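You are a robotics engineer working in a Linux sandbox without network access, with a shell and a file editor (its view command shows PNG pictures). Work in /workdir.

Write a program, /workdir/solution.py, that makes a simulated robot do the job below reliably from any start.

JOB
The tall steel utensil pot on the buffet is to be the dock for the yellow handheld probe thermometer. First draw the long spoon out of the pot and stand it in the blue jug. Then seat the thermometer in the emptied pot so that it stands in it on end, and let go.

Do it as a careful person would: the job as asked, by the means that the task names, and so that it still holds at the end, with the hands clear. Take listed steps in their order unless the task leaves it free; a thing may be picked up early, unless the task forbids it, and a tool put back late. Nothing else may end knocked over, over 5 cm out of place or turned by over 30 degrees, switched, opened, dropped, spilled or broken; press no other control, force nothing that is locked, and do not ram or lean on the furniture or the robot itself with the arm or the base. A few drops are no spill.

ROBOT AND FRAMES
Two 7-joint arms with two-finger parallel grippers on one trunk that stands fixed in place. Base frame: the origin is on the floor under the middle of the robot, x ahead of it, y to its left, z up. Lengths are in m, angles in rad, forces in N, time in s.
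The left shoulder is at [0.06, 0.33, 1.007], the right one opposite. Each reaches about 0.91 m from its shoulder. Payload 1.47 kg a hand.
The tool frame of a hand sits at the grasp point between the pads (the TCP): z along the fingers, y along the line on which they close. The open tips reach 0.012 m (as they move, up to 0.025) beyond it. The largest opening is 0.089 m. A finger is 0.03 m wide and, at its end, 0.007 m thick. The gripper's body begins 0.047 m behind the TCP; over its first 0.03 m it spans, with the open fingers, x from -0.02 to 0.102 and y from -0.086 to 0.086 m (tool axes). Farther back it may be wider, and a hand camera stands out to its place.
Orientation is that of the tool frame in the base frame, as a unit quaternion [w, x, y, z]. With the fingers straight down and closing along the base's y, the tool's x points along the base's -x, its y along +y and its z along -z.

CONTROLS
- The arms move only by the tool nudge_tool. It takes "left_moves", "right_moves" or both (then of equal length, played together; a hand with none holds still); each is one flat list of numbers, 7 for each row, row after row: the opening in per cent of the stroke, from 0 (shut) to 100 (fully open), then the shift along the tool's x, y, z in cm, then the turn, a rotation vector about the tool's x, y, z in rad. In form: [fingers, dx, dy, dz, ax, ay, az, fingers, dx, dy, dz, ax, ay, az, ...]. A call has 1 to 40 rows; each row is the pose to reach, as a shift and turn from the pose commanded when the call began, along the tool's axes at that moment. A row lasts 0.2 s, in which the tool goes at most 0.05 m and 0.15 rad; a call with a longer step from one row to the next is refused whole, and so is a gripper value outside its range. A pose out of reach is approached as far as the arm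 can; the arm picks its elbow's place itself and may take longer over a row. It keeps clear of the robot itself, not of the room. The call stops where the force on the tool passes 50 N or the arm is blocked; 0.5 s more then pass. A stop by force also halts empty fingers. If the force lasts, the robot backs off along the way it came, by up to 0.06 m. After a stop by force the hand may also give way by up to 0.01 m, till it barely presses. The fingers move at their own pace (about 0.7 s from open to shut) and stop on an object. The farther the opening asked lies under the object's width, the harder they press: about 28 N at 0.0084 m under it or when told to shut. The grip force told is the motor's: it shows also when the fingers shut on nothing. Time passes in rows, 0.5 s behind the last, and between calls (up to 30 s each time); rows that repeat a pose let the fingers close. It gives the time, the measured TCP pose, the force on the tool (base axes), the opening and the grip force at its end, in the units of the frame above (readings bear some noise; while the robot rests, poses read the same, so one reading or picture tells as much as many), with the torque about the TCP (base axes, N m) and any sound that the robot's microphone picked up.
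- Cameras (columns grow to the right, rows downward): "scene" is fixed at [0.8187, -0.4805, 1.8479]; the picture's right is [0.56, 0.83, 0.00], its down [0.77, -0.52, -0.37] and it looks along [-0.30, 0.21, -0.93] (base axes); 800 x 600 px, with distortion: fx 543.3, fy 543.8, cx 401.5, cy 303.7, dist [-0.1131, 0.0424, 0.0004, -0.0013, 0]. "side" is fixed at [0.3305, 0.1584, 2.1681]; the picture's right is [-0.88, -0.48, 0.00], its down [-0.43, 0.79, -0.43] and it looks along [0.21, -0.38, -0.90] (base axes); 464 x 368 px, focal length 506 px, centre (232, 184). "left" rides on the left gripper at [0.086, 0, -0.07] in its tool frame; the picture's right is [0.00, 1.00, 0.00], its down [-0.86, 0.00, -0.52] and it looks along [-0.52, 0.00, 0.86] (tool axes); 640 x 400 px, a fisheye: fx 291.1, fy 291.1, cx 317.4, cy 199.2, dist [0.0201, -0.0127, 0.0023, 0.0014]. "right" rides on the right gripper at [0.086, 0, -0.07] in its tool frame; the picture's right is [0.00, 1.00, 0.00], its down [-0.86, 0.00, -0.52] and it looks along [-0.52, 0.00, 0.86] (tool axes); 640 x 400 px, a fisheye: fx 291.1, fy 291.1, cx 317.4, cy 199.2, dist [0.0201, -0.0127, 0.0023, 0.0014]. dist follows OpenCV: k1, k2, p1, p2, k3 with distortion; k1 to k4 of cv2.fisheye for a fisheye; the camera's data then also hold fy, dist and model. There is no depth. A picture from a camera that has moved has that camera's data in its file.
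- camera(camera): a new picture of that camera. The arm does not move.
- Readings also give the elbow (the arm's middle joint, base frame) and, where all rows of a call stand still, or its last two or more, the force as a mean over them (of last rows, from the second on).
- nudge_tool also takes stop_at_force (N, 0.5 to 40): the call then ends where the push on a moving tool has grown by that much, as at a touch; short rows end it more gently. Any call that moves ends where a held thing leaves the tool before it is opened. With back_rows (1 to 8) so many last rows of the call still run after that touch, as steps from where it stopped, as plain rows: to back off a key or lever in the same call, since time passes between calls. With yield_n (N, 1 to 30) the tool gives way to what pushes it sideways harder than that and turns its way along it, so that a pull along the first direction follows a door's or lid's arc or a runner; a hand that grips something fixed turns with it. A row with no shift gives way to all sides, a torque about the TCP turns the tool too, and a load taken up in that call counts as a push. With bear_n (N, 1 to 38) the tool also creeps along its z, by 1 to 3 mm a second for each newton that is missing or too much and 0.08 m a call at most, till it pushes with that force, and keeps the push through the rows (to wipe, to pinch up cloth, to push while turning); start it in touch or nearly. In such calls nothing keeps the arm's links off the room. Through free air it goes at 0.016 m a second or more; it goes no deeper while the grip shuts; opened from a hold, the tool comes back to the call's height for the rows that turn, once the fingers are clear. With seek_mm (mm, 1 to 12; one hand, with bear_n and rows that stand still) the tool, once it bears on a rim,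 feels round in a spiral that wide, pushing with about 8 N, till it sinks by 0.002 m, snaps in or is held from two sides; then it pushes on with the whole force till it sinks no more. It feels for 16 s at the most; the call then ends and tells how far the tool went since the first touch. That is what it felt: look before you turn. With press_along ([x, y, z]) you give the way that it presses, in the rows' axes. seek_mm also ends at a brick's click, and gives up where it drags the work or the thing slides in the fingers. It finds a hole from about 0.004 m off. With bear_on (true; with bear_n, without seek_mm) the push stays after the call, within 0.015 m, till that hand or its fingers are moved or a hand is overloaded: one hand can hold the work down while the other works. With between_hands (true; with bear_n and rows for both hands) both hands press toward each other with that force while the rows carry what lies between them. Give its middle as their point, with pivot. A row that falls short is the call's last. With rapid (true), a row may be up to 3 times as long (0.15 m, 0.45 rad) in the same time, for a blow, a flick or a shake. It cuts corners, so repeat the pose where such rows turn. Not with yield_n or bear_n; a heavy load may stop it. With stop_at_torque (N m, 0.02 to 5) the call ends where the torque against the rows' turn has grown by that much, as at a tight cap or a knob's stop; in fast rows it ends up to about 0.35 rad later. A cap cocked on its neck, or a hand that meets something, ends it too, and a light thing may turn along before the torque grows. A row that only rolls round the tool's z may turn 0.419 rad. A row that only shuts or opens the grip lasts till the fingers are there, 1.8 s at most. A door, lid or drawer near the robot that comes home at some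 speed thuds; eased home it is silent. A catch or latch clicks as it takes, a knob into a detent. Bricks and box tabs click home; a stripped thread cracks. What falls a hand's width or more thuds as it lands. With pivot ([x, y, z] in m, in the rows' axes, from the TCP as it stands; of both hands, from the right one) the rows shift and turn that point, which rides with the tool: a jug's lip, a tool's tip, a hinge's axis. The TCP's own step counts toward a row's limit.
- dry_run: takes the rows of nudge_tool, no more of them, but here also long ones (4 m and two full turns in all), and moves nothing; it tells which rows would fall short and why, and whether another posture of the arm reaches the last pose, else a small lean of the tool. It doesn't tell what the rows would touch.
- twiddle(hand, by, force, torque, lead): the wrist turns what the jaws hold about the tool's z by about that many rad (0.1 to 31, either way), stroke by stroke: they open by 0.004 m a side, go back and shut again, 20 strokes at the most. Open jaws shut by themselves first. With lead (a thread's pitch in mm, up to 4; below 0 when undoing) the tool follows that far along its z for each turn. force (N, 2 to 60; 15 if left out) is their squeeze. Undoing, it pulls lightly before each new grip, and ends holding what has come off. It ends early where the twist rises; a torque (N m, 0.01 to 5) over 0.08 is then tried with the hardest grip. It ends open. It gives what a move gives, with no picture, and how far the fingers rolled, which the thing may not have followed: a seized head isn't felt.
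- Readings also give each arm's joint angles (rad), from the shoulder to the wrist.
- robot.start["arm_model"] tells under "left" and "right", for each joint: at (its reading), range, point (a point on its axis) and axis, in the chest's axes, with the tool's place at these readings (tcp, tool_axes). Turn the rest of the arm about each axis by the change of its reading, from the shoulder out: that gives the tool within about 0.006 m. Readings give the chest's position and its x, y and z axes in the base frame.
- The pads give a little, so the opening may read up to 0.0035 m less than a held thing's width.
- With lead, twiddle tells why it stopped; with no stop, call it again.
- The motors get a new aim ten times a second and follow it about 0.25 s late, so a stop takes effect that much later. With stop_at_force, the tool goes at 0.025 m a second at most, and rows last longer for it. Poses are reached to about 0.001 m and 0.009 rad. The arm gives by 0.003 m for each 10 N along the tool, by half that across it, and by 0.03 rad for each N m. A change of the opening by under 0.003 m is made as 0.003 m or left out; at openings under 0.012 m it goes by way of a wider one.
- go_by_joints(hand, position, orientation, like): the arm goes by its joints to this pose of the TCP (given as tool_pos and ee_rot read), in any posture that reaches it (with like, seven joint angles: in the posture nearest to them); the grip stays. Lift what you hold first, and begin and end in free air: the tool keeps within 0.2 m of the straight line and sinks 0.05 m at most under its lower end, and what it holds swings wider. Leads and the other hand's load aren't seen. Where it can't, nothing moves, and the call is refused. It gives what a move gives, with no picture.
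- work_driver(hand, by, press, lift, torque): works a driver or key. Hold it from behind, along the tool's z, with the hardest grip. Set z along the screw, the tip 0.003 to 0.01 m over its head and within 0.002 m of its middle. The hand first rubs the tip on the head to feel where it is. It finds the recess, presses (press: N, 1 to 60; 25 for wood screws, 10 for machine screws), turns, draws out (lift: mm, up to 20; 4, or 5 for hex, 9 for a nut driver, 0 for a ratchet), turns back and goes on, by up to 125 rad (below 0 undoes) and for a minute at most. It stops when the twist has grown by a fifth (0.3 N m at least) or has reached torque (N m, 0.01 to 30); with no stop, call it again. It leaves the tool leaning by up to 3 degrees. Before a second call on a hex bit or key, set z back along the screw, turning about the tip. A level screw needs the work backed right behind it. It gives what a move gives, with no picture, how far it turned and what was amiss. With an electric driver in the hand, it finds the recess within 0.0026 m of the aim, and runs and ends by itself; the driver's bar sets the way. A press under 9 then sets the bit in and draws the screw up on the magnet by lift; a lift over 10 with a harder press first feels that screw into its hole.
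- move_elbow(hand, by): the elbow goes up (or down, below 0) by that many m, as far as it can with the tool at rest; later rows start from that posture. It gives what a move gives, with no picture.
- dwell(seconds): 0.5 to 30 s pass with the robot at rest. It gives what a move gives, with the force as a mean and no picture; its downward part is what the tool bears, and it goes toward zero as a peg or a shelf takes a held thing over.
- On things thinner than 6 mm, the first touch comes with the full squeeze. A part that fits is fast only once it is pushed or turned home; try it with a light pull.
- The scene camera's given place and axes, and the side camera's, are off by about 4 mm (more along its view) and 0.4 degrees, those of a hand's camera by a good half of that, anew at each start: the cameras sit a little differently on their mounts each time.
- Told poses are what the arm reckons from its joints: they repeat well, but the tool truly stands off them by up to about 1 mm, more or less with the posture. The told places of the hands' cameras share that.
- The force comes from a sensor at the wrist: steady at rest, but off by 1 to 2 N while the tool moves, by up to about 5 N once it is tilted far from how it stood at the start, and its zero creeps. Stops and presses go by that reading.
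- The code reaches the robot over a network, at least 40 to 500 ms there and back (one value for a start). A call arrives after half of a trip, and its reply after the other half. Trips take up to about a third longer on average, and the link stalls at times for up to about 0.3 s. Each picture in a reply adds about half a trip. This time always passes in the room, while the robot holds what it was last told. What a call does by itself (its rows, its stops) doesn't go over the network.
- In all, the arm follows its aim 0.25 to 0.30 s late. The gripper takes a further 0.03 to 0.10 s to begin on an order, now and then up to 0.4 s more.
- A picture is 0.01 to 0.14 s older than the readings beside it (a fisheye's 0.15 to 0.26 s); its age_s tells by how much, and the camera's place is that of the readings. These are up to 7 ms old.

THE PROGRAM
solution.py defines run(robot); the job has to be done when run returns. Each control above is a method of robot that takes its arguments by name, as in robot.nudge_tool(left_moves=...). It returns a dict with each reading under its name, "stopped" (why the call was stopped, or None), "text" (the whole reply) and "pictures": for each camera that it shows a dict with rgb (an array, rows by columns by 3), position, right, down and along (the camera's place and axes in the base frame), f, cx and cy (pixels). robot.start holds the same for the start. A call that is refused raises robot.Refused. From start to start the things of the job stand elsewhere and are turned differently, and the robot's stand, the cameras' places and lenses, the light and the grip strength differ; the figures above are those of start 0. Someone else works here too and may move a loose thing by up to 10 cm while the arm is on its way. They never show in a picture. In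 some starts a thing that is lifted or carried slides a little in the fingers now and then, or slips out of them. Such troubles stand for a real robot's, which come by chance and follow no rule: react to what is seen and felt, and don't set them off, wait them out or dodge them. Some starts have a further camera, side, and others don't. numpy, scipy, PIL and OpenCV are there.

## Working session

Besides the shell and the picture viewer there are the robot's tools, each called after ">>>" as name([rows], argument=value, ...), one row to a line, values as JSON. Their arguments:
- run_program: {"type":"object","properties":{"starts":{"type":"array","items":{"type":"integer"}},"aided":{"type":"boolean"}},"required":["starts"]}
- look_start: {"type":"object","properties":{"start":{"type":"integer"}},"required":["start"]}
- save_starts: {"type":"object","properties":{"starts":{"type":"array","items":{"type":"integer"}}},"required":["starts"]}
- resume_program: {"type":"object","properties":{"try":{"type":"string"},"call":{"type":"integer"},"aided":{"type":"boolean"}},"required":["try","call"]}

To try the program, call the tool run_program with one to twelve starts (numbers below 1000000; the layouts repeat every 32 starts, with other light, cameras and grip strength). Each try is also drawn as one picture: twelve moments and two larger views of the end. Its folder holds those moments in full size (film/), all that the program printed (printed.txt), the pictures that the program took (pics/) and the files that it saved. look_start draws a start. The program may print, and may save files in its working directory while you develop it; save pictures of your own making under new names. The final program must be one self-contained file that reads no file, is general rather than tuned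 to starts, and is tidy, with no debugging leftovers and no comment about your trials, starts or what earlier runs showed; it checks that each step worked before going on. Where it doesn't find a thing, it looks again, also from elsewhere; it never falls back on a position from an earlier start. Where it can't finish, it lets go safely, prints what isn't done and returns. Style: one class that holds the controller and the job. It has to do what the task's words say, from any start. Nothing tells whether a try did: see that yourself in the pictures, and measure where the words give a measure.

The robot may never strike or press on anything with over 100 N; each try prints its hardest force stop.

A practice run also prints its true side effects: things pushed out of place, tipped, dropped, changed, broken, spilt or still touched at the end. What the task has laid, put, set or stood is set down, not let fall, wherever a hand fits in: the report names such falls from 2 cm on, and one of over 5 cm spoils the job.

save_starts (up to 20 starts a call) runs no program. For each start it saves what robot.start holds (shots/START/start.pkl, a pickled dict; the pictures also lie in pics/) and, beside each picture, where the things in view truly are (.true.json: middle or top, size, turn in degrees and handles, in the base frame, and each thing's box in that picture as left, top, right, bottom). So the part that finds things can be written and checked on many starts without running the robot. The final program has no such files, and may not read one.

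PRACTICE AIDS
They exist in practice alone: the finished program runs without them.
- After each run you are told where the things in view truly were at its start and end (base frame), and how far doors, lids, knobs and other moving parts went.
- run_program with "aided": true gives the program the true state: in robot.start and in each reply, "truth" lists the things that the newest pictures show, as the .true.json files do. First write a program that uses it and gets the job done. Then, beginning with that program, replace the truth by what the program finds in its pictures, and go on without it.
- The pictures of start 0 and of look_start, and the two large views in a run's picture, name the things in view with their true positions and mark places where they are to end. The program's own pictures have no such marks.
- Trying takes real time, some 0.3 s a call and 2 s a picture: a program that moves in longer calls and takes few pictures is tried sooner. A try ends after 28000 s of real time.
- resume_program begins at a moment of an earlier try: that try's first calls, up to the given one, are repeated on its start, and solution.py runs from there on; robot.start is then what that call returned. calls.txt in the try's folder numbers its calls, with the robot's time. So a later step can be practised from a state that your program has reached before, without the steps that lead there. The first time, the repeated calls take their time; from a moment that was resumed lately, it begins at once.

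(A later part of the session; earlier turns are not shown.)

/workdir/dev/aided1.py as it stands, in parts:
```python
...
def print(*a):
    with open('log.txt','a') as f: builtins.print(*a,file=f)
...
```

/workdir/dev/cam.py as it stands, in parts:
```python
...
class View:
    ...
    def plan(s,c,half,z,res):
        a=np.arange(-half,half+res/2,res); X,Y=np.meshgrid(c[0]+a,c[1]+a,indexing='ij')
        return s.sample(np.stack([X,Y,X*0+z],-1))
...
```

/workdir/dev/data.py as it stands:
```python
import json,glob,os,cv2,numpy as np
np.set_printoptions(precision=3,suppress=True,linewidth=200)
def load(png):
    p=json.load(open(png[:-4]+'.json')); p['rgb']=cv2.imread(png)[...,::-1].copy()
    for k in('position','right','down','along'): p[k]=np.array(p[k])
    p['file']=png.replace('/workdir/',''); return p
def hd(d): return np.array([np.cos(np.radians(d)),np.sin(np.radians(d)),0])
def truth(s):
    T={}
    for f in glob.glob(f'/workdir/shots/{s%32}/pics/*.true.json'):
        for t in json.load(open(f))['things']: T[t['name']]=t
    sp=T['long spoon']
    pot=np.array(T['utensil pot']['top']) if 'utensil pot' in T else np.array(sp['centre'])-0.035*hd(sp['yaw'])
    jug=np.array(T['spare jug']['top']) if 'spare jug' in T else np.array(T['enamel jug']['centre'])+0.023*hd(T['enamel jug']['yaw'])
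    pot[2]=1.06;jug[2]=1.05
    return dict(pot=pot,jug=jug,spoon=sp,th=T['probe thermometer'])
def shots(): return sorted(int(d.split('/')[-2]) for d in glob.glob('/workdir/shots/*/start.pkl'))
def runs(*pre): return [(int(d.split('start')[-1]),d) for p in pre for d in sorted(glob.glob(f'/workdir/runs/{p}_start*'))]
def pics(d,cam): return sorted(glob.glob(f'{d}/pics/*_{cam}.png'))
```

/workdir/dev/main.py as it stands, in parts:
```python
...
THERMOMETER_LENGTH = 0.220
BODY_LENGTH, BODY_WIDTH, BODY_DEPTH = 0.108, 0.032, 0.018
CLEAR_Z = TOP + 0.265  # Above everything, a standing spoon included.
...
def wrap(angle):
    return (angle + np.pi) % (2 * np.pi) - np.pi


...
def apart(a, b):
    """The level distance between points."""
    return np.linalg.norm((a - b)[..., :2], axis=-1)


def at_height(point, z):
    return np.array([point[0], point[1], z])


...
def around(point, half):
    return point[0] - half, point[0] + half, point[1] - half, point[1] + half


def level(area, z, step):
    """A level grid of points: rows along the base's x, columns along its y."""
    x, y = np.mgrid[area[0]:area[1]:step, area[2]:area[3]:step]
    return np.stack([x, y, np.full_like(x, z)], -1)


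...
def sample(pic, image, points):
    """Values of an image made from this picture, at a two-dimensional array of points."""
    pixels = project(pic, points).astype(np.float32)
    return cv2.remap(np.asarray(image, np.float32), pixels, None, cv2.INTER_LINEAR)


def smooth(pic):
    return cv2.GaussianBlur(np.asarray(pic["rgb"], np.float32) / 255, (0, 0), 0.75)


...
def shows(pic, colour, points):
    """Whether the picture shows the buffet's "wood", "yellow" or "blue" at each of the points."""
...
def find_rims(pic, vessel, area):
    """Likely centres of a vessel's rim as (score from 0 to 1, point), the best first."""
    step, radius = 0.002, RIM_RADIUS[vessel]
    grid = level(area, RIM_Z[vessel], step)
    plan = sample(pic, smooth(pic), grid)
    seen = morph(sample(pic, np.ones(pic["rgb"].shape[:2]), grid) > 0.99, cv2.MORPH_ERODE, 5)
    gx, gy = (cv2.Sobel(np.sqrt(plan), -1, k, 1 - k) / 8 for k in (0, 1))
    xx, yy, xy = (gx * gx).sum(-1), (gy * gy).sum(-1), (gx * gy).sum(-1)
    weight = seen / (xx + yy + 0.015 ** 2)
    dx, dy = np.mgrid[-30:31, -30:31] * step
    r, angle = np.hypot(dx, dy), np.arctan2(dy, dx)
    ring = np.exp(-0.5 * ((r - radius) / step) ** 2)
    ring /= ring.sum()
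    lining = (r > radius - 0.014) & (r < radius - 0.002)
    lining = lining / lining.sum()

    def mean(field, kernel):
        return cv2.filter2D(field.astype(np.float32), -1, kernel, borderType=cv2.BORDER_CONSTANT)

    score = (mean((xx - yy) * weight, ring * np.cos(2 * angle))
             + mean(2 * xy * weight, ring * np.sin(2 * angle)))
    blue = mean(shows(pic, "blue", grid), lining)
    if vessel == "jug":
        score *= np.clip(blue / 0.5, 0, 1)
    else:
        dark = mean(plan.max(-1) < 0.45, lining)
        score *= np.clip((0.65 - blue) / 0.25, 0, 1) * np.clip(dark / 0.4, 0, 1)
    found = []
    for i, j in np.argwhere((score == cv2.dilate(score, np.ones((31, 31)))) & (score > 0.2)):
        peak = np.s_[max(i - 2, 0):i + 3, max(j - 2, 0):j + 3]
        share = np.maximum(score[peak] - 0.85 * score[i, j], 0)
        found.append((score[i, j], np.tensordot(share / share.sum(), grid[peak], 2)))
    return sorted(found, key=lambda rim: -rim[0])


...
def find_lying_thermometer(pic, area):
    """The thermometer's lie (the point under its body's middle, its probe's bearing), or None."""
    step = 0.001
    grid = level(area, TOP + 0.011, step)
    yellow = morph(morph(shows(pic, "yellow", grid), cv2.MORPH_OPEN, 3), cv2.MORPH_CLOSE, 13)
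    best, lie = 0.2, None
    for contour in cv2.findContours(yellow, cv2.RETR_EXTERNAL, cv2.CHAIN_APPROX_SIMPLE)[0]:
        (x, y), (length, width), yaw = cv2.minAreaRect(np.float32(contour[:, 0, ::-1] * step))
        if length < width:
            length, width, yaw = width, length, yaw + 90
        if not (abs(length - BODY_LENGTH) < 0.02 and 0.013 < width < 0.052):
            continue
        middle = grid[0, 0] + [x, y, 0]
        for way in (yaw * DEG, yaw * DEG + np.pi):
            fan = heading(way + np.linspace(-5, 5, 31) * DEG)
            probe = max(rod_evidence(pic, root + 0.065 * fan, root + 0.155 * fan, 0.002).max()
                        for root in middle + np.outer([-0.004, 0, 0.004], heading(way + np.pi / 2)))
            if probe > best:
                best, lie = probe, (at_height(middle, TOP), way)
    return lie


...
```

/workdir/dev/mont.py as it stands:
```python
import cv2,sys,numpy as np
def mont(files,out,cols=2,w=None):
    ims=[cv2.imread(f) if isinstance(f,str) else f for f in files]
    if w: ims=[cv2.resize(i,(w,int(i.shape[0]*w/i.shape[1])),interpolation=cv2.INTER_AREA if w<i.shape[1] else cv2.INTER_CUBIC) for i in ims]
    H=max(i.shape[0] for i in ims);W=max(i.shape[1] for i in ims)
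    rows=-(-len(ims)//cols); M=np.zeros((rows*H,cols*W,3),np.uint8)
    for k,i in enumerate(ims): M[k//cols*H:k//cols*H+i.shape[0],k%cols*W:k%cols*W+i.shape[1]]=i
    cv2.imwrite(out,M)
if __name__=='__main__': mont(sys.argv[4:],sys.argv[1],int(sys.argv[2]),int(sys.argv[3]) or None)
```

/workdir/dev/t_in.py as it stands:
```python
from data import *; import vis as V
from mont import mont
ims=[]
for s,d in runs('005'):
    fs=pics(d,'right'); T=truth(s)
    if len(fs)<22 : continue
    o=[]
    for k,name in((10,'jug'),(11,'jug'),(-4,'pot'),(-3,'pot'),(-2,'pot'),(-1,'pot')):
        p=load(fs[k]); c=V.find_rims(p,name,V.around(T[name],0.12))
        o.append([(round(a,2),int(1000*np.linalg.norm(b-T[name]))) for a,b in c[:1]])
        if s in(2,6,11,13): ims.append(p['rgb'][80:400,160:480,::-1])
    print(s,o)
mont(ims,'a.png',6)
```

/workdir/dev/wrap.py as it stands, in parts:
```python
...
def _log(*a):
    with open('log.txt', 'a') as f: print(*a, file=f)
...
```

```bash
        self.load = None
        self.set_opening(min(self.state["right_finger_gap"] + 0.028, STROKE))
        point, axes = self.pose()
        self.move(point - 0.07 * axes[:, 2], axes, step=0.015)

    # Looking

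    def look(self, camera="right"):
        if camera == "right":
            self.command("dwell", seconds=0.5)  # The picture lags, so the hand has to be at rest.
        return self.robot.camera(camera=camera)["pictures"][camera]

    def search(self):
        """Yields the pictures of all cameras, with the hand at one lookout after another."""
        for lookout in LOOKOUTS:
            self.go_to_lookout(lookout)
            yield [self.look(camera) for camera in ["right"] + self.fixed_cameras]

    def go_to_lookout(self, lookout):
        self.travel(at_height(SHOULDER + 0.40 * heading(lookout), 1.30), lookout, 35 * DEG)

    def guesses(self, vessel):
        """Yields places where a vessel may stand, starting with where it was seen last."""
        if vessel in self.vessels:
            yield self.vessels[vessel]
        for pics in self.search():
            rims = [rim for pic in pics for rim in find_rims(pic, vessel, BUFFET) if rim[0] > 0.35]
            support = [sum(score ** 2 for score, other in rims if apart(other, centre) < 0.03)
                       for _, centre in rims]
            if rims:
                yield rims[np.argmax(support)][1]

    def locate(self, vessel):
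        """Measures a vessel's rim from nearby. Returns its centre and the azimuth to work from."""
        for guess in self.guesses(vessel):
            azimuth = self.facing(guess)
            self.travel(at_height(guess - 0.16 * heading(azimuth), 1.27), azimuth, 38 * DEG)
            rims = find_rims(self.look(), vessel, around(guess, 0.17))
            if rims and rims[0][0] > 0.5:
                self.vessels[vessel] = rims[0][1]
                return rims[0][1], self.facing(rims[0][1])
        raise RuntimeError(f"the {vessel} was not found")

    def facing(self, centre):
        """The azimuth that leaves the arm at ease at a vessel and clear of the spoon in the jug."""
        straight = bearing(centre - SHOULDER)
        azimuths = straight + np.arange(-20, 91, 2) * DEG
        wrists = centre - 0.28 * heading(azimuths)
        stretch = apart(wrists, SHOULDER)
        cost = abs(azimuths - straight - 15 * DEG) + 60 * abs(stretch - np.clip(stretch, 0.27, 0.555))
        if self.spoon_top is not None:
            arm = np.vstack([np.linspace(SHOULDER, wrists, 20), np.linspace(wrists, (wrists + centre) / 2, 8)])
            cost += 15 * np.maximum(0.14 - apart(arm, self.spoon_top).min(0), 0)
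        return azimuths[cost.argmin()]

    def inspect(self, vessel):
        """Pictures down into a vessel from three places."""
        centre, azimuth = self.locate(vessel)
        pics, centres = [], []
        for roll in np.array([-13, 0, 13]) * DEG:
            swivel = turn(roll * heading(azimuth))
            eye = at_height(centre - 0.05 * heading(azimuth), CLEAR_Z + 0.03)
            self.move(*within_reach(centre + swivel @ (eye - centre), swivel @ frame(azimuth, 38 * DEG)))
            pics.append(self.look())
            rims = find_rims(pics[-1], vessel, around(centre, 0.08))
            if not rims or rims[0][0] < 0.4 or apart(rims[0][1], centre) > 0.012:
                raise RuntimeError(f"the {vessel} is no longer where it was seen")
            centres.append(rims[0][1])
        self.vessels[vessel] = np.mean(centres, 0)
        return pics

    def over_inside(self, vessel):
        """Whether the view between the knuckles falls on the vessel rather than the bare buffet."""
        point, axes = self.pose()
        window = level((-0.003, 0.003, -0.003, 0.003), -0.034, 0.001) @ axes.T + point
        if vessel == "jug":
            return shows(self.look(), "blue", window).mean() > 0.3
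        return shows(self.look(), "wood", window).mean() < 0.7

    def survey_thermometer(self):
        """The lie of the thermometer and maps of the clutter around it, or None if it is not seen."""
        for pics in self.search():
            for guess in filter(None, (find_lying_thermometer(pic, BUFFET) for pic in pics)):
                azimuth = bearing(guess[0] - SHOULDER)
                over = SHOULDER + max(apart(guess[0], SHOULDER) - 0.03, 0.30) * heading(azimuth)
                views = []
                for aside in (0.12, -0.12, 0.0):
                    eye = at_height(over + aside * heading(azimuth + np.pi / 2), CLEAR_Z + 0.07)
                    self.travel(eye, azimuth, 22 * DEG)
                    views.append(self.look())
                lie = find_lying_thermometer(views[-1], around(guess[0], 0.2))
                if lie:
                    pot_wall = self.vessels["pot"] + 0.055 * heading(np.arange(0, 360, 15) * DEG)
                    return (lie, *map_clutter(views, lie, np.vstack([pot_wall, self.spoon_top])))
        return None

    # Moving

    def pose(self, hand="right"):
        w, x, y, z = self.state[hand + "_ee_rot"]
        return np.array(self.state[hand + "_tool_pos"]), Rotation.from_quat([x, y, z, w]).as_matrix()

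    def command(self, control, **arguments):
        """Calls a control, keeps its readings and checks that a held thing is still held."""
        self.state = getattr(self.robot, control)(**arguments)
        stopped = self.state["stopped"] or ""
        if self.load and ("left the tool" in stopped or self.state["right_finger_gap"] < 0.001):
            self.load = None
            raise RuntimeError("the held thing slipped out of the fingers")
        return stopped

    def set_opening(self, opening):
        self.opening = opening
        self.command("nudge_tool", right_moves=[100 * opening / STROKE, 0, 0, 0, 0, 0, 0] * 2)

    def follow(self, poses, step=0.04, guard=None, hand="right"):
        """Moves through the poses by `step` a row. Tells whether a touch of `guard` N stopped it."""
        path = [self.pose(hand)]
        for point, axes in poses:
            start, start_axes = path[-1]
            swivel = Rotation.from_matrix(axes @ start_axes.T).as_rotvec()
            count = int(max(np.linalg.norm(point - start), 0.3 * np.linalg.norm(swivel)) / step) + 1
            path += [(start + k * (point - start), turn(k * swivel) @ start_axes)
                     for k in np.arange(1, count + 1) / count]
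        options = {"stop_at_force": guard} if guard else {}
        for first in range(1, len(path), 40):
            start, start_axes = self.pose(hand)
            rows = [[100 * self.opening / STROKE, *(100 * (point - start) @ start_axes),
                     *Rotation.from_matrix(start_axes.T @ axes).as_rotvec()]
                    for point, axes in path[first:first + 40]]
            stopped = self.command("nudge_tool", **{hand + "_moves": np.ravel(rows).tolist()}, **options)
            if guard and "force" in stopped:
                return True
            if stopped:
                raise RuntimeError(stopped)
        return False

    def move(self, point, axes, step=0.04, guard=None):
        return self.follow([(point, axes)], step, guard)

    def close_in(self, point, axes):
        """Moves gently to a pose among the things and checks that it got there."""
        self.move(point, axes, step=0.01, guard=4)
        if np.linalg.norm(self.pose()[0] - point) > 0.008:
            raise RuntimeError("the hand did not get to its grip")

    def touch_down(self, point, axes):
        """Lowers the held thing until it meets its support twice at the same height."""
        height = np.inf
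        for _ in range(TRIES):
            if not self.move(point, axes, step=0.002, guard=2):
                break
            if height - self.pose()[0][2] < 0.002:
                return
            height = self.pose()[0][2]
        raise RuntimeError("the held thing met no support")

    def rise(self):
        """Lifts the hand, and what it holds, above the things on the buffet."""
        point, axes = self.pose()
        lowest = point[2] + ((axes @ self.load[0])[2] if self.load else -0.05)
        if lowest < CLEAR_Z - 0.005:
            self.follow([within_reach(point + k * (CLEAR_Z - lowest) * UP, axes) for k in (0.3, 0.6, 1.0)],
                        step=0.02 if self.load else 0.04)

    def travel(self, point, azimuth, pitch):
        """Goes to a pose high over the buffet; a held thing sets the height."""
        self.rise()
        if self.load:
            self.carry(point, azimuth, pitch)
            return
        if self.opening < STROKE:
            self.set_opening(STROKE)
        self.swing(*within_reach(point, frame(azimuth, pitch)))

    def swing(self, point, axes):
        """Takes the empty hand through free air to a pose, in a posture with the elbow up."""
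        arm = bearing(point - FLANGE * axes[:, 2] - SHOULDER)
        roll = np.clip(wrap(arm - bearing(axes[:, 1]) - np.pi / 2), -2.7, 2.7)
        orientation = np.roll(Rotation.from_matrix(axes).as_quat(), 1)
        stopped = self.command("go_by_joints", hand="right", position=point.tolist(),
                               orientation=orientation.tolist(),
                               like=[float(arm), -0.3, 0.0, 1.6, 0.0, 1.3, float(roll)])
        if stopped:
            raise RuntimeError(stopped)

    def carry(self, point, azimuth, pitch):
        """Carries the held thing with its foot above everything, turning the way the wrist can."""
        start, axes = self.pose()
        unwound = bearing(start - SHOULDER) - self.state["right_joint angles"][6]
        start_azimuth = unwound + wrap(bearing(axes[:, 1]) + np.pi / 2 - unwound)
        straight = bearing(point - SHOULDER)
        poses = []
        for x, y, *angles in np.linspace([*start[:2], start_azimuth, np.arcsin(axes[2, 0])],
                                         [*point[:2], straight + wrap(azimuth - straight), pitch], 9)[1:]:
            axes = frame(*angles)
            poses.append(within_reach(np.array([x, y, CLEAR_Z - (axes @ self.load[0])[2]]), axes))
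        self.follow(poses, step=0.03)
        if self.state["right_elbow"][2] < 1.2:
            self.command("move_elbow", hand="right", by=0.15)


def run(robot):
    Job(robot).run()
E
cat > wrap.py <<'E'


# ---- development logging (not part of the final program) ----
import time as _time
np.set_printoptions(precision=4, suppress=True, linewidth=220)
def _log(*a):
    with open('log.txt', 'a') as f: print(*a, file=f)
class _Proxy:
    def __init__(s, r): s.r = r; s.start = r.start; s.Refused = r.Refused; s.n = 0
    def __getattr__(s, name):
        def call(**k):
            s.n += 1
            try: l = getattr(s.r, name)(**k)
            except s.r.Refused as e:
                _log(s.n, 'REFUSED', name, e); raise
            if name == 'camera':
                t = l.get('truth') or []
                if isinstance(t, dict): t = t['things']
                _log(s.n, '   camera', k['camera'], [(x['name'], x.get('centre', x.get('top')), x.get('yaw'), x.get('tilt')) for x in t if x['name'] in ('long spoon', 'probe thermometer')])
            elif name != 'dwell':
                _log(s.n, '  ', name[:5], k.get('stop_at_force', ''), 't', l['time_s'], l['right_tool_pos'], 'q', np.round(l['right_joint angles'], 2).tolist(), 'F', l['right_ft_force'], 'gap', l['right_finger_gap'], l['right_grasp_force'], 'elb', l['right_elbow'][2], ('STOP ' + l['stopped']) if l['stopped'] else '', [('SOUND', v) for kk, v in l.items() if 'sound' in kk or 'heard' in kk] or '')
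            return l
        return call
def _trace(owner, name, show=lambda r: r):
    f = owner[name] if isinstance(owner, dict) else getattr(owner, name)
    def g(*a, **k):
        if not isinstance(owner, dict): _log('>', name, [x for x in a if isinstance(x, str)])
        try: r = f(*a, **k)
        except RuntimeError as e:
            if name in ('move_spoon', 'dock_thermometer', 'clear_arms', 'recover'): _log('TROUBLE', name, e); print('trouble:', name, e)
            raise
        if isinstance(owner, dict) or r is not None: _log('<', name, [x for x in a if isinstance(x, str)], show(r))
        return r
    if isinstance(owner, dict): owner[name] = g
    else: setattr(owner, name, g)
_trace(globals(), 'find_rims', lambda r: [(round(float(s), 2), p[:2]) for s, p in r[:2]])
for _n in ('find_standing_spoon', 'thermometer_stands', 'find_lying_thermometer', 'still_lies', 'roomier_lie'): _trace(globals(), _n)
for _n in ('move_spoon', 'dock_thermometer', 'clear_arms', 'recover', 'draw_spoon', 'take_thermometer', 'shift_thermometer', 'stand_in', 'over_inside', 'locate', 'touch_down', 'release'): _trace(Job, _n)
_trace(Job, 'survey_thermometer', lambda r: (r[0], 'room', hand_room(END_GRIP, *r[0], r[1])))
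def run(robot):
    Job(_Proxy(robot)).run()
E
cat > t2.py <<'E'
from data import *; import main as V, time
def test(tag,items):
    for name in('pot','jug'):
        R=[]
        for s,f in items:
            p=load(f); T=truth(s); u=V.project(p,T[name])
            if not (25<u[0]<p['rgb'].shape[1]-25 and 25<u[1]<p['rgb'].shape[0]-25): continue
            c=V.find_rims(p,name,V.BUFFET)
            good=[x for x in c if np.linalg.norm(x[1]-T[name])<0.03]; bad=[x for x in c if np.linalg.norm(x[1]-T[name])>=0.03]
            g=good[0][0] if good else 0; b=bad[0][0] if bad else 0
            R.append((g,b,np.linalg.norm(good[0][1]-T[name])*1000 if good else np.nan))
            if b>0.45: print('   false',name,p['file'],round(g,2),round(b,2),bad[0][1] if bad else '')
        if R: R=np.array(R); print(tag,name,len(R),'true',np.sort(R[:,0])[:6].round(2),np.median(R[:,0]).round(2),'false max',R[:,1].max().round(2),'err med/max',np.nanmedian(R[:,2]).round(1),np.nanmax(R[:,2]).round(1))
def tth(tag,items):
    o=[]
    for s,f in items:
        p=load(f); t=truth(s)['th']; ax=hd(t['yaw']); c=np.array(t['centre'])-0.056*ax
        l=V.find_lying_thermometer(p,V.BUFFET)
        o.append(f'{s}:-' if l is None else '%d:(%d,%d,%d)'%(s,(l[0]-c)@ax*1000,(l[0]-c)@hd(t['yaw']+90)*1000,np.degrees(V.wrap(l[1]-np.radians(t['yaw'])))))
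    print(tag,' '.join(o))
if __name__=='__main__':
  for cam in('scene','side'):
    it=[(s,f) for s in shots() for f in pics(f'/workdir/shots/{s}',cam)]; test(cam,it); tth(cam,it)
  for k in range(1,7): test(f'hand{k}',[(s,f) for s,d in runs('004','005') for f in pics(d,'right')[k:k+1]])
  for k in (1,13,14,15): tth(f'hand{k}',[(s,f) for s,d in runs('005') for f in pics(d,'right')[k:k+1]])
  for s,d in runs('005'):
    for f in pics(d,'right')[15:16]:
        t=truth(s)['th']; c=V.at_height(np.array(t['centre'])-0.056*hd(t['yaw']),0.9); y=np.radians(t['yaw'])
        print(s,[int(V.still_lies(load(f),(c+a*hd(t['yaw'])+b*hd(t['yaw']+90),y))) for a,b in[(0,0),(.005,.004),(-.005,-.004),(.02,0),(-.02,0),(.03,0),(-.03,0),(0,.012),(0,.02)]],end='; ')
E
time python3 t2.py
```

```text
   false pot shots/0/pics/000_scene.png 0.82 0.51 [ 0.682 -0.265  1.06 ]
   false pot shots/1/pics/000_scene.png 0.75 0.52 [ 0.634 -0.244  1.06 ]
   false pot shots/2/pics/000_scene.png 0.76 0.56 [ 0.583 -0.333  1.06 ]
   false pot shots/3/pics/000_scene.png 0.82 0.49 [ 0.701 -0.287  1.06 ]
   false pot shots/4/pics/000_scene.png 0.73 0.48 [ 0.778 -0.727  1.06 ]
   false pot shots/5/pics/000_scene.png 0.82 0.52 [ 0.603 -0.291  1.06 ]
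   false pot shots/6/pics/000_scene.png 0.82 0.49 [ 0.633 -0.345  1.06 ]
   false pot shots/7/pics/000_scene.png 0.76 0.45 [0.523 0.063 1.06 ]
   false pot shots/10/pics/000_scene.png 0.77 0.56 [0.489 0.074 1.06 ]
   false pot shots/11/pics/000_scene.png 0.71 0.45 [ 0.517 -0.084  1.06 ]
   false pot shots/12/pics/000_scene.png 0.81 0.51 [ 0.829 -0.283  1.06 ]
   false pot shots/13/pics/000_scene.png 0.74 0.51 [ 0.586 -0.329  1.06 ]
   false pot shots/14/pics/000_scene.png 0.79 0.55 [ 0.594 -0.328  1.06 ]
   false pot shots/16/pics/000_scene.png 0.81 0.54 [ 0.426 -0.145  1.06 ]
   false pot shots/17/pics/000_scene.png 0.8 0.47 [ 0.633 -0.412  1.06 ]
   false pot shots/18/pics/000_scene.png 0.8 0.45 [0.383 0.007 1.06 ]
   false pot shots/19/pics/000_scene.png 0.8 0.46 [0.45  0.111 1.06 ]
scene pot 19 true [0.71 0.73 0.74 0.75 0.76 0.76] 0.8 false max 0.56 err med/max 7.6 13.5
scene jug 19 true [0.88 0.88 0.89 0.89 0.89 0.9 ] 0.91 false max 0.0 err med/max 5.4 15.8
scene 0:(-13,2,0) 1:(-5,-2,0) 2:(-1,0,1) 3:(0,-6,0) 4:(-3,6,0) 5:- 6:(-11,-14,0) 7:(0,-5,0) 8:(-11,0,0) 10:(-8,3,-1) 11:(-14,5,0) 12:(-10,-7,0) 13:(1,3,0) 14:(0,-2,0) 15:(-3,4,0) 16:(-8,-2,0) 17:(-2,-8,0) 18:(2,5,1) 19:(-6,12,0)
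   false pot shots/0/pics/000_side.png 0.57 0.49 [0.472 0.028 1.06 ]
   false pot shots/1/pics/000_side.png 0.61 0.51 [0.442 0.104 1.06 ]
   false pot shots/2/pics/000_side.png 0.61 0.52 [ 0.401 -0.033  1.06 ]
   false pot shots/3/pics/000_side.png 0.78 0.46 [ 0.24  -0.533  1.06 ]
   false pot shots/4/pics/000_side.png 0.82 0.48 [ 0.635 -0.217  1.06 ]
   false pot shots/6/pics/000_side.png 0.66 0.56 [ 0.592 -0.34   1.06 ]
   false pot shots/7/pics/000_side.png 0.67 0.55 [ 0.824 -0.282  1.06 ]
   false pot shots/8/pics/000_side.png 0.7 0.54 [ 0.559 -0.126  1.06 ]
   false pot shots/10/pics/000_side.png 0.49 0.56 [ 0.312 -0.192  1.06 ]
   false pot shots/12/pics/000_side.png 0.63 0.62 [0.215 0.031 1.06 ]
   false pot shots/14/pics/000_side.png 0.63 0.47 [0.465 0.099 1.06 ]
   false pot shots/15/pics/000_side.png 0.6 0.57 [0.45  0.053 1.06 ]
   false pot shots/16/pics/000_side.png 0.51 0.51 [0.283 0.09  1.06 ]
   false pot shots/17/pics/000_side.png 0.72 0.52 [0.489 0.027 1.06 ]
   false pot shots/18/pics/000_side.png 0.67 0.57 [ 0.586 -0.259  1.06 ]
   false pot shots/19/pics/000_side.png 0.69 0.69 [0.399 0.105 1.06 ]
side pot 17 true [0.49 0.51 0.56 0.57 0.6  0.61] 0.63 false max 0.69 err med/max 7.8 16.4
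side jug 17 true [0.49 0.76 0.8  0.81 0.82 0.83] 0.89 false max 0.28 err med/max 7.0 12.4
side 0:(-12,-1,-1) 1:(637,-52,-6) 2:(0,6,0) 3:(-2,-3,1) 4:(5,-4,1) 5:(-19,2,0) 6:- 7:(-11,-2,-2) 8:(-1,-6,0) 10:(-7,-3,0) 12:(0,1,0) 14:(-1,5,0) 15:(-2,-3,0) 16:(-6,5,0) 17:(0,0,0) 18:(5,0,0) 19:-
   false pot runs/004_start0/pics/006_right.png 0.61 0.46 [ 0.599 -0.364  1.06 ]
   false pot runs/004_start3/pics/006_right.png 0.77 0.46 [ 0.603 -0.286  1.06 ]
   false pot runs/004_start4/pics/006_right.png 0.57 0.47 [0.4  0.08 1.06]
   false pot runs/005_start1/pics/006_right.png 0.59 0.54 [0.399 0.06  1.06 ]
   false pot runs/005_start10/pics/006_right.png 0.75 0.46 [ 0.502 -0.01   1.06 ]
   false pot runs/005_start12/pics/006_right.png 0.63 0.47 [ 0.645 -0.325  1.06 ]
   false pot runs/005_start14/pics/006_right.png 0.73 0.47 [ 0.645 -0.325  1.06 ]
   false pot runs/005_start15/pics/006_right.png 0.63 0.48 [ 0.602 -0.326  1.06 ]
   false pot runs/005_start2/pics/006_right.png 0.69 0.46 [ 0.645 -0.323  1.06 ]
   false pot runs/005_start5/pics/006_right.png 0.58 0.48 [ 0.762 -0.776  1.06 ]
   false pot runs/005_start7/pics/006_right.png 0.66 0.52 [ 0.65  -0.765  1.06 ]
   false pot runs/005_start8/pics/006_right.png 0.75 0.51 [ 0.461 -0.109  1.06 ]
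hand1 pot 15 true [0.57 0.58 0.59 0.6  0.61 0.61] 0.63 false max 0.54 err med/max 3.2 6.6
hand1 jug 15 true [0.   0.52 0.55 0.64 0.65 0.67] 0.82 false max 0.0 err med/max 2.8 7.0
   false pot runs/004_start3/pics/008_right.png 0.79 0.51 [0.483 0.015 1.06 ]
   false pot runs/005_start11/pics/008_right.png 0.74 0.62 [ 0.52  -0.067  1.06 ]
   false pot runs/005_start14/pics/008_right.png 0.79 0.46 [0.547 0.282 1.06 ]
   false pot runs/005_start2/pics/008_right.png 0.72 0.45 [0.664 0.267 1.06 ]
hand2 pot 14 true [0.68 0.68 0.69 0.7  0.72 0.72] 0.73 false max 0.62 err med/max 2.7 4.6
hand2 jug 1 true [0.58] 0.58 false max 0.0 err med/max 4.9 4.9
   false pot runs/005_start15/pics/011_right.png 0.51 0.45 [ 0.755 -0.39   1.06 ]
hand3 pot 14 true [0.51 0.52 0.53 0.54 0.54 0.57] 0.58 false max 0.45 err med/max 2.7 4.2
   false pot runs/004_start0/pics/013_right.png 0.88 0.46 [ 0.798 -0.576  1.06 ]
   false pot runs/005_start14/pics/013_right.png 0.89 0.45 [ 0.727 -0.389  1.06 ]
hand4 pot 14 true [0.81 0.85 0.86 0.87 0.88 0.88] 0.88 false max 0.46 err med/max 2.6 5.0
   false pot runs/005_start14/pics/015_right.png 0.57 0.48 [ 0.516 -0.05   1.06 ]
hand5 pot 14 true [0.49 0.54 0.56 0.56 0.57 0.57] 0.57 false max 0.48 err med/max 3.1 4.9
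hand6 pot 14 true [0.46 0.54 0.56 0.58 0.58 0.59] 0.62 false max 0.44 err med/max 2.9 5.5
hand6 jug 2 true [0.31 0.56] 0.44 false max 0.0 err med/max 1.9 3.4
hand1 1:- 10:(-9,-2,-1) 11:(-5,0,-1) 12:(-5,-4,0) 13:(4,1,0) 14:- 15:(-2,1,0) 2:(-6,2,0) 5:- 6:- 7:(-4,-1,0) 8:(253,-505,145)
hand13 1:(-4,3,0) 10:(0,0,0) 11:(-5,4,-1) 12:(-6,2,0) 13:(-5,3,0) 14:(-6,0,0) 15:(-5,1,0) 2:(-2,-4,0) 5:(-3,1,0) 6:(-4,1,0) 8:(0,-3,0)
hand14 1:(-4,3,0) 10:(-2,0,0) 11:(-4,2,0) 12:(-6,2,0) 13:(-5,3,0) 14:(-6,0,0) 15:(-4,1,0) 2:(-5,-2,0) 5:(-4,1,0) 6:(-5,2,0) 8:(0,-2,0)
hand15 1:(-57,4,0) 10:(-2,0,0) 11:(-3,2,0) 12:(-7,3,0) 13:(-5,2,0) 14:- 15:(1,1,0) 2:(-6,-2,0) 5:- 6:(-12,1,0) 8:(1,-2,0)
1 [0, 0, 0, 0, 0, 0, 0, 0, 0]; 10 [1, 1, 1, 0, 1, 0, 1, 1, 0]; 11 [1, 1, 1, 0, 1, 0, 1, 1, 0]; 12 [1, 1, 1, 0, 1, 0, 1, 1, 0]; 13 [1, 1, 1, 0, 1, 0, 1, 1, 0]; 14 [1, 0, 1, 0, 1, 0, 1, 1, 0]; 15 [1, 1, 1, 0, 1, 0, 1, 1, 0]; 2 [1, 1, 1, 0, 1, 0, 1, 0, 0]; 5 [0, 0, 0, 0, 0, 0, 0, 0, 0]; 6 [1, 1, 1, 0, 1, 0, 1, 1, 0]; 8 [1, 1, 1, 0, 1, 0, 1, 0, 0]; 
real	0m52.833s
user	0m49.256s
sys	0m4.959s
```

```bash
cd /workdir/dev && cat > t3.py <<'E'
from data import *; import main as V, pickle
from mont import mont
items=[(cam,s,f) for cam in('scene','side') for s in shots() for f in pics(f'/workdir/shots/{s}',cam)]+[(f'hand{k}',s,f) for k in range(1,7) for s,d in runs('004','005') for f in pics(d,'right')[k:k+1]]
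C=[]
for tag,s,f in items:
    p=load(f); T=truth(s)
    for sc,c in V.find_rims(p,'pot',V.BUFFET):
        if sc>0.38: C.append((tag,s,f,sc,c,np.linalg.norm(c-T['pot'])<0.02))
pickle.dump(C,open('cands.pkl','wb'))
def crop(c):
    p=load(c[2]); im=(V.sample(p,V.smooth(p),V.level(V.around(c[4],.075),1.06,.001))[:150,:150,::-1]**.8*255).astype(np.uint8).copy(); cv2.putText(im,'%s %.2f'%(c[0],c[3]),(2,12),0,.4,(0,255,255)); return im
T=sorted([c for c in C if c[5]],key=lambda c:c[3]); F=sorted([c for c in C if not c[5]],key=lambda c:-c[3])
mont([crop(c) for c in T[::3][:36]+F[:36]],'a.png',12)
for s,d in runs('005'):
  for f in pics(d,'right')[14:15]:
    p=load(f); t=truth(s)['th']; ax=hd(t['yaw']); c=np.array(t['centre'])
    a=np.arange(-.14,.05,.0005); pts=V.at_height(c,.911)+a[:,None,None]*ax+np.arange(-.02,.02,.001)[None,:,None]*hd(t['yaw']+90)
    y=V.shows(p,'yellow',pts).sum(1)>4; print(s,t['yaw'],t['size'],a[y][[0,-1]]*1000)
E
python3 t3.py
```

```text
1 97.0 [0.22, 0.032, 0.018] [-112.5   -8.5]
10 -173.0 [0.22, 0.032, 0.018] [-107.5   -9.5]
11 55.0 [0.22, 0.032, 0.018] [-112.   -9.]
12 64.0 [0.22, 0.032, 0.018] [-112.  -12.]
13 -22.0 [0.22, 0.032, 0.018] [-114.   -9.]
14 -93.0 [0.22, 0.032, 0.018] [-113.5  -11. ]
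15 102.0 [0.22, 0.032, 0.018] [-110.   -10.5]
2 -113.0 [0.22, 0.032, 0.018] [-112.  -11.]
5 91.0 [0.22, 0.032, 0.018] [-112.    -8.5]
6 -84.0 [0.22, 0.032, 0.018] [-113.   -10.5]
8 161.0 [0.22, 0.032, 0.018] [-106.   -4.]
```

View /workdir/dev/a.png

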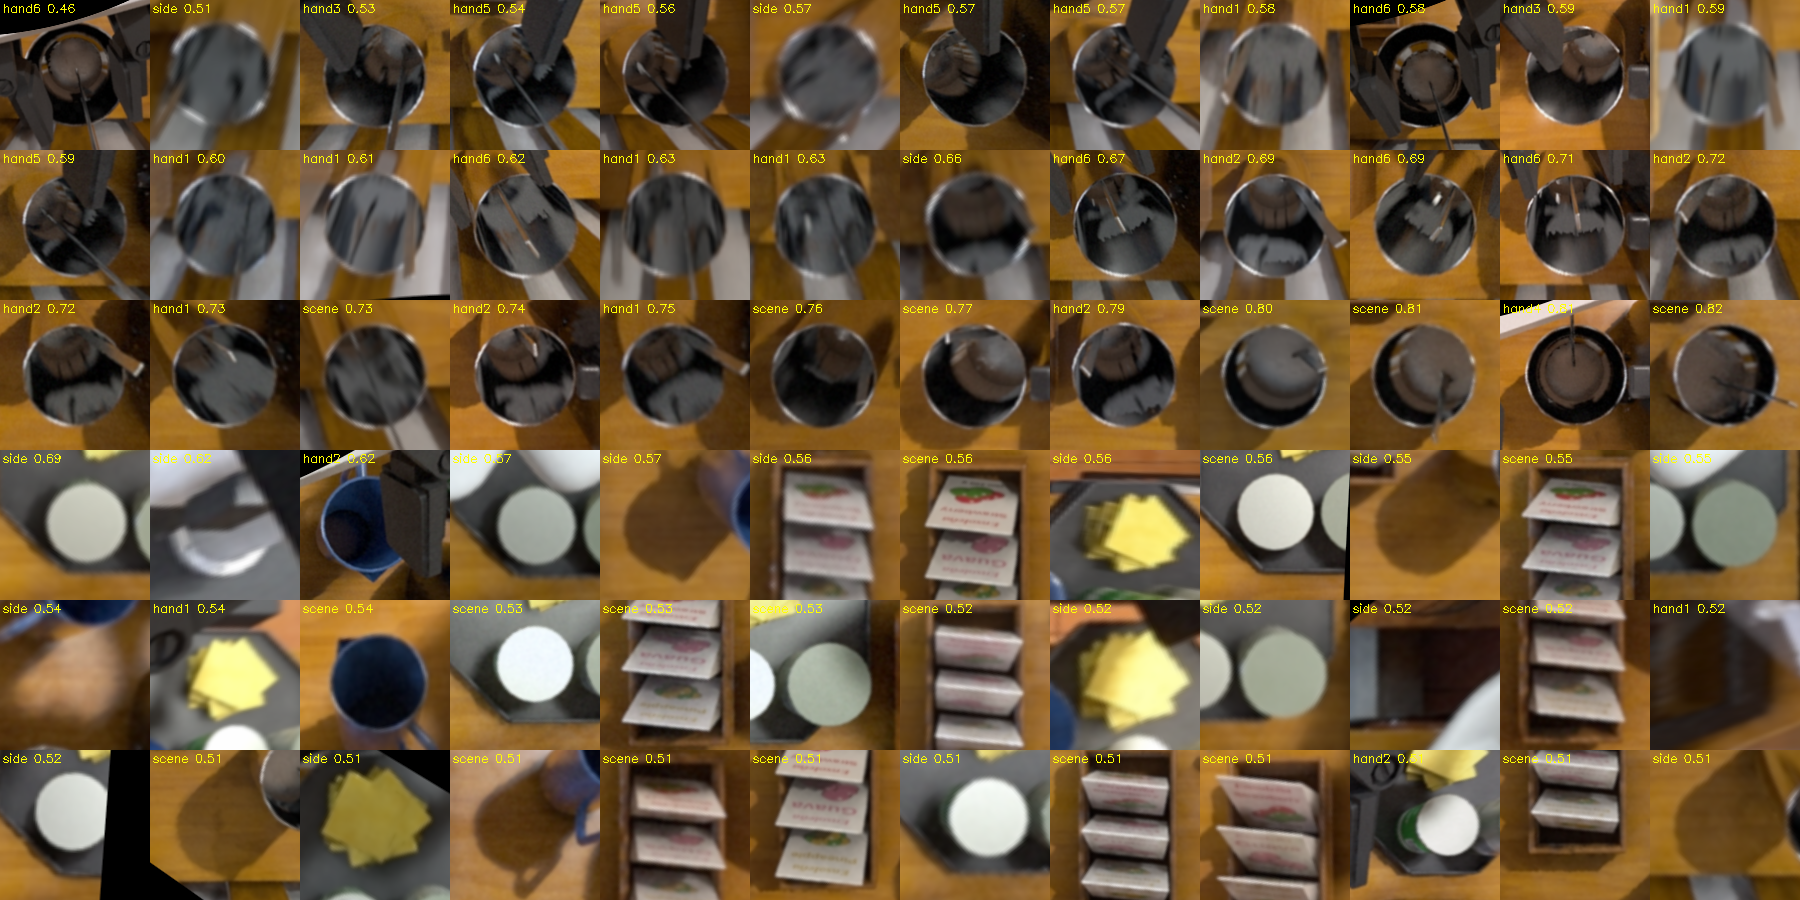

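```bash
cd /workdir/dev && cat > t4.py <<'E'
from data import *; import main as V, pickle
C=pickle.load(open('cands.pkl','rb')); R=[]
for tag,s,f,sc,c,ok in C:
    if not ok and sc<0.42: continue
    p=load(f); g=V.level(V.around(c,.05),1.06,.002); d=V.apart(g,c)<0.046
    v=V.sample(p,V.smooth(p),g).max(-1); w=V.shows(p,'wood',g); b=V.shows(p,'blue',g)
    R.append((ok,sc,((v<.5)&~w&~b)[d].mean(),((v<.4)&~w&~b)[d].mean(),b[d].mean(),w[d].mean(),tag,s))
print('true',*[(round(r[1],2),np.round(r[2:6],2),r[6:]) for r in sorted([r for r in R if r[0]],key=lambda r:r[2])[:8]],sep='\n')
print('false',*[(round(r[1],2),np.round(r[2:6],2),r[6:]) for r in sorted([r for r in R if not r[0]],key=lambda r:-r[1]*np.clip((r[2]-.3)/.4,0,1))[:12]],sep='\n')
E
python3 t4.py
```

```text
true
(np.float32(0.8), array([0.93, 0.92, 0.  , 0.07]), ('scene', 19))
(np.float32(0.85), array([0.93, 0.92, 0.  , 0.06]), ('hand4', 5))
(np.float32(0.87), array([0.94, 0.93, 0.01, 0.05]), ('hand4', 6))
(np.float32(0.88), array([0.94, 0.94, 0.01, 0.05]), ('hand4', 1))
(np.float32(0.72), array([0.94, 0.94, 0.  , 0.06]), ('hand2', 2))
(np.float32(0.57), array([0.95, 0.95, 0.  , 0.05]), ('hand3', 2))
(np.float32(0.88), array([0.96, 0.95, 0.  , 0.04]), ('hand4', 13))
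(np.float32(0.81), array([0.96, 0.95, 0.  , 0.04]), ('scene', 15))
false
(np.float32(0.55), array([0.92, 0.22, 0.  , 0.02]), ('side', 15))
(np.float32(0.52), array([1., 1., 0., 0.]), ('side', 15))
(np.float32(0.52), array([0.93, 0.93, 0.  , 0.07]), ('hand1', 7))
(np.float32(0.51), array([0.7, 0.7, 0.3, 0. ]), ('hand1', 8))
(np.float32(0.51), array([0.76, 0.52, 0.  , 0.  ]), ('scene', 13))
(np.float32(0.51), array([0.69, 0.53, 0.  , 0.  ]), ('scene', 12))
(np.float32(0.49), array([0.7 , 0.53, 0.  , 0.  ]), ('scene', 3))
(np.float32(0.48), array([0.78, 0.78, 0.  , 0.22]), ('hand1', 7))
(np.float32(0.62), array([0.61, 0.47, 0.  , 0.  ]), ('side', 12))
(np.float32(0.48), array([0.83, 0.69, 0.  , 0.  ]), ('hand5', 14))
(np.float32(0.48), array([0.79, 0.5 , 0.  , 0.  ]), ('side', 4))
(np.float32(0.48), array([0.78, 0.61, 0.  , 0.04]), ('scene', 6))
```

```bash
cd /workdir/dev && python3 - <<'E'
s=open('main.py').read()
s=s.replace("0.108, 0.032, 0.018","0.100, 0.032, 0.018")
a=s.index("    weight = seen / (xx"); b=s.index("    found = []\n")
s=s[:a]+'''    edges = seen * (xx - yy + 2j * xy) / (xx + yy + 0.015 ** 2)  # Their phase is twice their direction.
    dx, dy = np.mgrid[-30:31, -30:31] * step
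    r, radial = np.hypot(dx, dy), np.exp(2j * np.arctan2(dy, dx))
    ring = np.exp(-0.5 * ((r - radius) / step) ** 2)
    ring, disc = ring / ring.sum(), (r < radius - 0.004) / np.sum(r < radius - 0.004)

    def mean(field, kernel):
        return cv2.filter2D(np.float32(field), -1, np.float32(kernel), borderType=cv2.BORDER_CONSTANT)

    score = sum(mean(part(edges ** n), part(ring * radial ** n)) / 2
                for n in (1, 2) for part in (np.real, np.imag))
    blue = shows(pic, "blue", grid)
    if vessel == "jug":
        score *= np.clip(mean(blue, disc) / 0.35, 0, 1)
    else:
        steel = (plan.max(-1) < 0.42) & ~blue & ~shows(pic, "wood", grid)
        score *= np.clip((mean(steel, disc) - 0.55) / 0.25, 0, 1)
'''+s[b:]
open('main.py','w').write(s)
E
sed -i 's/0\.056\*/0.06*/g' t2.py; python3 t2.py; sed -i 's/import vis/import main/' t_in.py; python3 t_in.py | sed 's/np.float32//g'
```

```text
scene pot 19 true [0.63 0.63 0.65 0.65 0.65 0.65] 0.72 false max 0.34 err med/max 7.7 13.3
scene jug 19 true [0.82 0.82 0.83 0.83 0.84 0.85] 0.86 false max 0.22 err med/max 5.4 15.7
scene 0:(-9,2,0) 1:(-1,-2,0) 2:(2,0,1) 3:(3,-6,0) 4:(0,6,0) 5:- 6:(-7,-14,0) 7:(3,-5,0) 8:(-7,0,0) 10:(-4,3,-1) 11:(-10,5,0) 12:(-6,-7,0) 13:(5,3,0) 14:(3,-2,0) 15:(0,4,0) 16:(-4,-2,0) 17:(1,-8,0) 18:(6,5,1) 19:(-2,12,0)
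side pot 17 true [0.31 0.38 0.4  0.44 0.47 0.48] 0.52 false max 0.39 err med/max 7.9 15.6
side jug 17 true [0.46 0.71 0.72 0.73 0.74 0.75] 0.83 false max 0.28 err med/max 6.9 12.4
side 0:(-8,-1,-1) 1:(641,-52,-6) 2:(4,6,0) 3:(1,-3,1) 4:(9,-4,1) 5:(-15,2,0) 6:- 7:(-7,-2,-2) 8:(2,-6,0) 10:(-3,-3,0) 12:(3,1,0) 14:(2,5,0) 15:(1,-3,0) 16:(-2,5,0) 17:(3,0,0) 18:(9,0,0) 19:-
hand1 pot 15 true [0.46 0.46 0.47 0.49 0.49 0.5 ] 0.52 false max 0.42 err med/max 3.8 6.6
hand1 jug 15 true [0.   0.49 0.52 0.59 0.65 0.66] 0.74 false max 0.0 err med/max 2.8 6.1
hand2 pot 14 true [0.56 0.56 0.57 0.6  0.61 0.61] 0.62 false max 0.35 err med/max 2.7 4.5
hand2 jug 1 true [0.57] 0.57 false max 0.0 err med/max 2.9 2.9
hand3 pot 14 true [0.44 0.44 0.44 0.46 0.46 0.5 ] 0.51 false max 0.32 err med/max 2.5 4.5
hand4 pot 14 true [0.75 0.79 0.79 0.82 0.82 0.82] 0.82 false max 0.25 err med/max 2.5 4.9
hand5 pot 14 true [0.44 0.49 0.5  0.51 0.51 0.51] 0.52 false max 0.31 err med/max 3.0 4.9
hand6 pot 14 true [0.41 0.48 0.5  0.5  0.51 0.51] 0.53 false max 0.27 err med/max 3.0 5.6
hand6 jug 2 true [0.36 0.53] 0.44 false max 0.0 err med/max 1.4 2.3
hand1 1:- 10:(-5,-2,-1) 11:(-1,0,-1) 12:(-1,-4,0) 13:(8,1,0) 14:- 15:(1,1,0) 2:(-2,2,0) 5:- 6:- 7:(0,-1,0) 8:(257,-505,145)
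hand13 1:(0,3,0) 10:(3,0,0) 11:(-1,4,-1) 12:(-2,2,0) 13:(-1,3,0) 14:(-2,0,0) 15:(-1,1,0) 2:(1,-4,0) 5:(0,1,0) 6:(0,1,0) 8:(4,-3,0)
hand14 1:(0,3,0) 10:(1,0,0) 11:(0,2,0) 12:(-2,2,0) 13:(-1,3,0) 14:(-2,0,0) 15:(0,1,0) 2:(-1,-2,0) 5:(0,1,0) 6:(-1,2,0) 8:(4,-2,0)
hand15 1:(-53,4,0) 10:(1,0,0) 11:(0,2,0) 12:(-3,3,0) 13:(-1,2,0) 14:- 15:(5,1,0) 2:(-2,-2,0) 5:- 6:(-8,1,0) 8:(5,-2,0)
1 [0, 0, 0, 0, 0, 0, 0, 0, 0]; 10 [1, 1, 1, 0, 1, 0, 0, 1, 0]; 11 [1, 1, 1, 0, 1, 0, 1, 1, 0]; 12 [1, 1, 1, 0, 1, 0, 0, 1, 0]; 13 [1, 1, 1, 0, 1, 0, 1, 1, 0]; 14 [1, 0, 1, 0, 1, 0, 1, 1, 0]; 15 [1, 1, 1, 0, 1, 0, 1, 1, 0]; 2 [1, 1, 1, 0, 1, 0, 0, 0, 0]; 5 [0, 0, 0, 0, 0, 0, 0, 0, 0]; 6 [1, 1, 1, 0, 1, 0, 1, 1, 0]; 8 [1, 1, 1, 0, 0, 0, 1, 0, 0]; 1 [[], [], [], [], [((0.4), 3)], []]
10 [[], [], [((0.2), 86)], [], [((0.35), 3)], [((0.52), 3)]]
11 [[], [], [], [], [((0.45), 2)], [((0.56), 2)]]
12 [[], [], [], [], [((0.47), 3)], [((0.58), 3)]]
13 [[], [], [((0.21), 101)], [], [((0.4), 3)], [((0.54), 3)]]
14 [[], [], [((0.21), 3)], [], [((0.45), 2)], [((0.55), 4)]]
15 [[], [], [], [], [((0.48), 2)], [((0.61), 0)]]
2 [[], [], [], [], [((0.44), 3)], [((0.56), 4)]]
5 [[], [], [], [], [((0.44), 1)], [((0.59), 1)]]
6 [[], [], [((0.2), 101)], [], [((0.41), 1)], [((0.57), 1)]]
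```

```bash
cd /workdir/dev && python3 - <<'E'
s=open('main.py').read()
s=s.replace("if rim[0] > 0.35]","if rim[0] > 0.3]").replace("rims[0][0] > 0.5:","rims[0][0] > 0.43:").replace("rims[0][0] < 0.4 or","rims[0][0] < 0.33 or")
open('main.py','w').write(s)
open('dbg.py','w').write(s.replace("            if probe > best:","            LOG.append((middle,way,probe,length,width,cv2.contourArea(contour)*1e-6/length/width))\n            if probe > best:")+"\nLOG=[]\n")
E
cat > t5.py <<'E'
from data import *; import dbg as V
items=[(cam,s,f) for cam in('scene','side') for s in shots() for f in pics(f'/workdir/shots/{s}',cam)]+[(f'hand{k}',s,f) for k in (1,13,14) for s,d in runs('005') for f in pics(d,'right')[k:k+1]]
R={}
for tag,s,f in items:
    V.LOG.clear(); V.find_lying_thermometer(load(f),V.BUFFET); t=truth(s)['th']; c=np.array(t['centre'])-0.06*hd(t['yaw'])
    for m,w,*x in V.LOG:
        k='false' if V.apart(m,c)>0.03 else ('true' if abs(V.wrap(w-np.radians(t['yaw'])))<.3 else 'back')
        R.setdefault((k,tag),[]).append(x)
        if k=='false': print(tag,s,m,np.array(x))
for k in sorted(R): print(k,len(R[k]),np.min(R[k],0),np.max(R[k],0))
E
python3 t5.py
```

```text
scene 8 [ 0.159 -0.678  0.911] [0.081 0.085 0.018 0.6  ]
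scene 8 [ 0.159 -0.678  0.911] [0.074 0.085 0.018 0.6  ]
scene 15 [ 0.19  -0.746  0.911] [0.303 0.1   0.04  0.641]
scene 15 [ 0.19  -0.746  0.911] [0.395 0.1   0.04  0.641]
side 1 [0.316 0.206 0.911] [0.227 0.113 0.048 0.732]
side 1 [0.316 0.206 0.911] [0.131 0.113 0.048 0.732]
side 7 [ 0.218 -0.739  0.911] [0.162 0.115 0.048 0.564]
side 7 [ 0.218 -0.739  0.911] [0.09  0.115 0.048 0.564]
hand1 8 [0.329 0.132 0.911] [0.088 0.11  0.038 0.444]
hand1 8 [0.329 0.132 0.911] [0.215 0.11  0.038 0.444]
hand14 11 [0.495 0.237 0.911] [0.421 0.101 0.02  0.253]
hand14 11 [0.495 0.237 0.911] [0.171 0.101 0.02  0.253]
hand14 12 [0.517 0.151 0.911] [0.041 0.084 0.014 0.452]
hand14 12 [0.517 0.151 0.911] [0.188 0.084 0.014 0.452]
hand14 5 [0.479 0.275 0.911] [0.047 0.113 0.03  0.217]
hand14 5 [0.479 0.275 0.911] [0.014 0.113 0.03  0.217]
('back', 'hand1') 8 [0.013 0.09  0.033 0.617] [0.267 0.104 0.036 0.902]
('back', 'hand13') 11 [0.    0.099 0.032 0.894] [0.008 0.103 0.034 0.923]
('back', 'hand14') 11 [0.016 0.098 0.031 0.913] [0.072 0.105 0.033 0.927]
('back', 'scene') 19 [0.054 0.089 0.032 0.558] [0.196 0.105 0.037 0.912]
('back', 'side') 14 [0.003 0.098 0.031 0.334] [0.339 0.109 0.04  0.897]
('false', 'hand1') 2 [0.088 0.11  0.038 0.444] [0.215 0.11  0.038 0.444]
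('false', 'hand14') 6 [0.014 0.084 0.014 0.217] [0.421 0.113 0.03  0.452]
('false', 'scene') 4 [0.074 0.085 0.018 0.6  ] [0.395 0.1   0.04  0.641]
('false', 'side') 4 [0.09  0.113 0.048 0.564] [0.227 0.115 0.048 0.732]
('true', 'hand1') 8 [0.075 0.09  0.033 0.617] [0.727 0.104 0.036 0.902]
('true', 'hand13') 11 [0.609 0.099 0.032 0.894] [0.818 0.103 0.034 0.923]
('true', 'hand14') 11 [0.635 0.098 0.031 0.913] [0.878 0.105 0.033 0.927]
('true', 'scene') 19 [0.033 0.089 0.032 0.558] [0.787 0.105 0.037 0.912]
('true', 'side') 14 [0.332 0.098 0.031 0.334] [0.858 0.109 0.04  0.897]
```

```bash
cd /workdir/dev && python3 - <<'E'
s=open('main.py').read()
s=s.replace("best, lie = 0.2, None","best, lie = 0.18, None")
s=s.replace("        middle = grid[0, 0] + [x, y, 0]\n","        middle = grid[0, 0] + [x, y, 0]\n        filled = cv2.contourArea(contour) * step ** 2 / (length * width)\n")
s=s.replace("""            if probe > best:
                best, lie = probe, (""","""            if probe * filled ** 2 > best:
                best, lie = probe * filled ** 2, (""")
open('main.py','w').write(s)
E
cat > build.sh <<'E'
cd /workdir/dev
sed 's/^    best = score.argmax()$/    best = score.argmax(); _log("spoon score", score[best], "next", score[apart(ends, ends[best]) > 0.025].max(), "grip", feet[best] + 0.203 * axes[best])/' main.py | cat - wrap.py > ../solution.py
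E
sh build.sh
```

```text
(no output)
```

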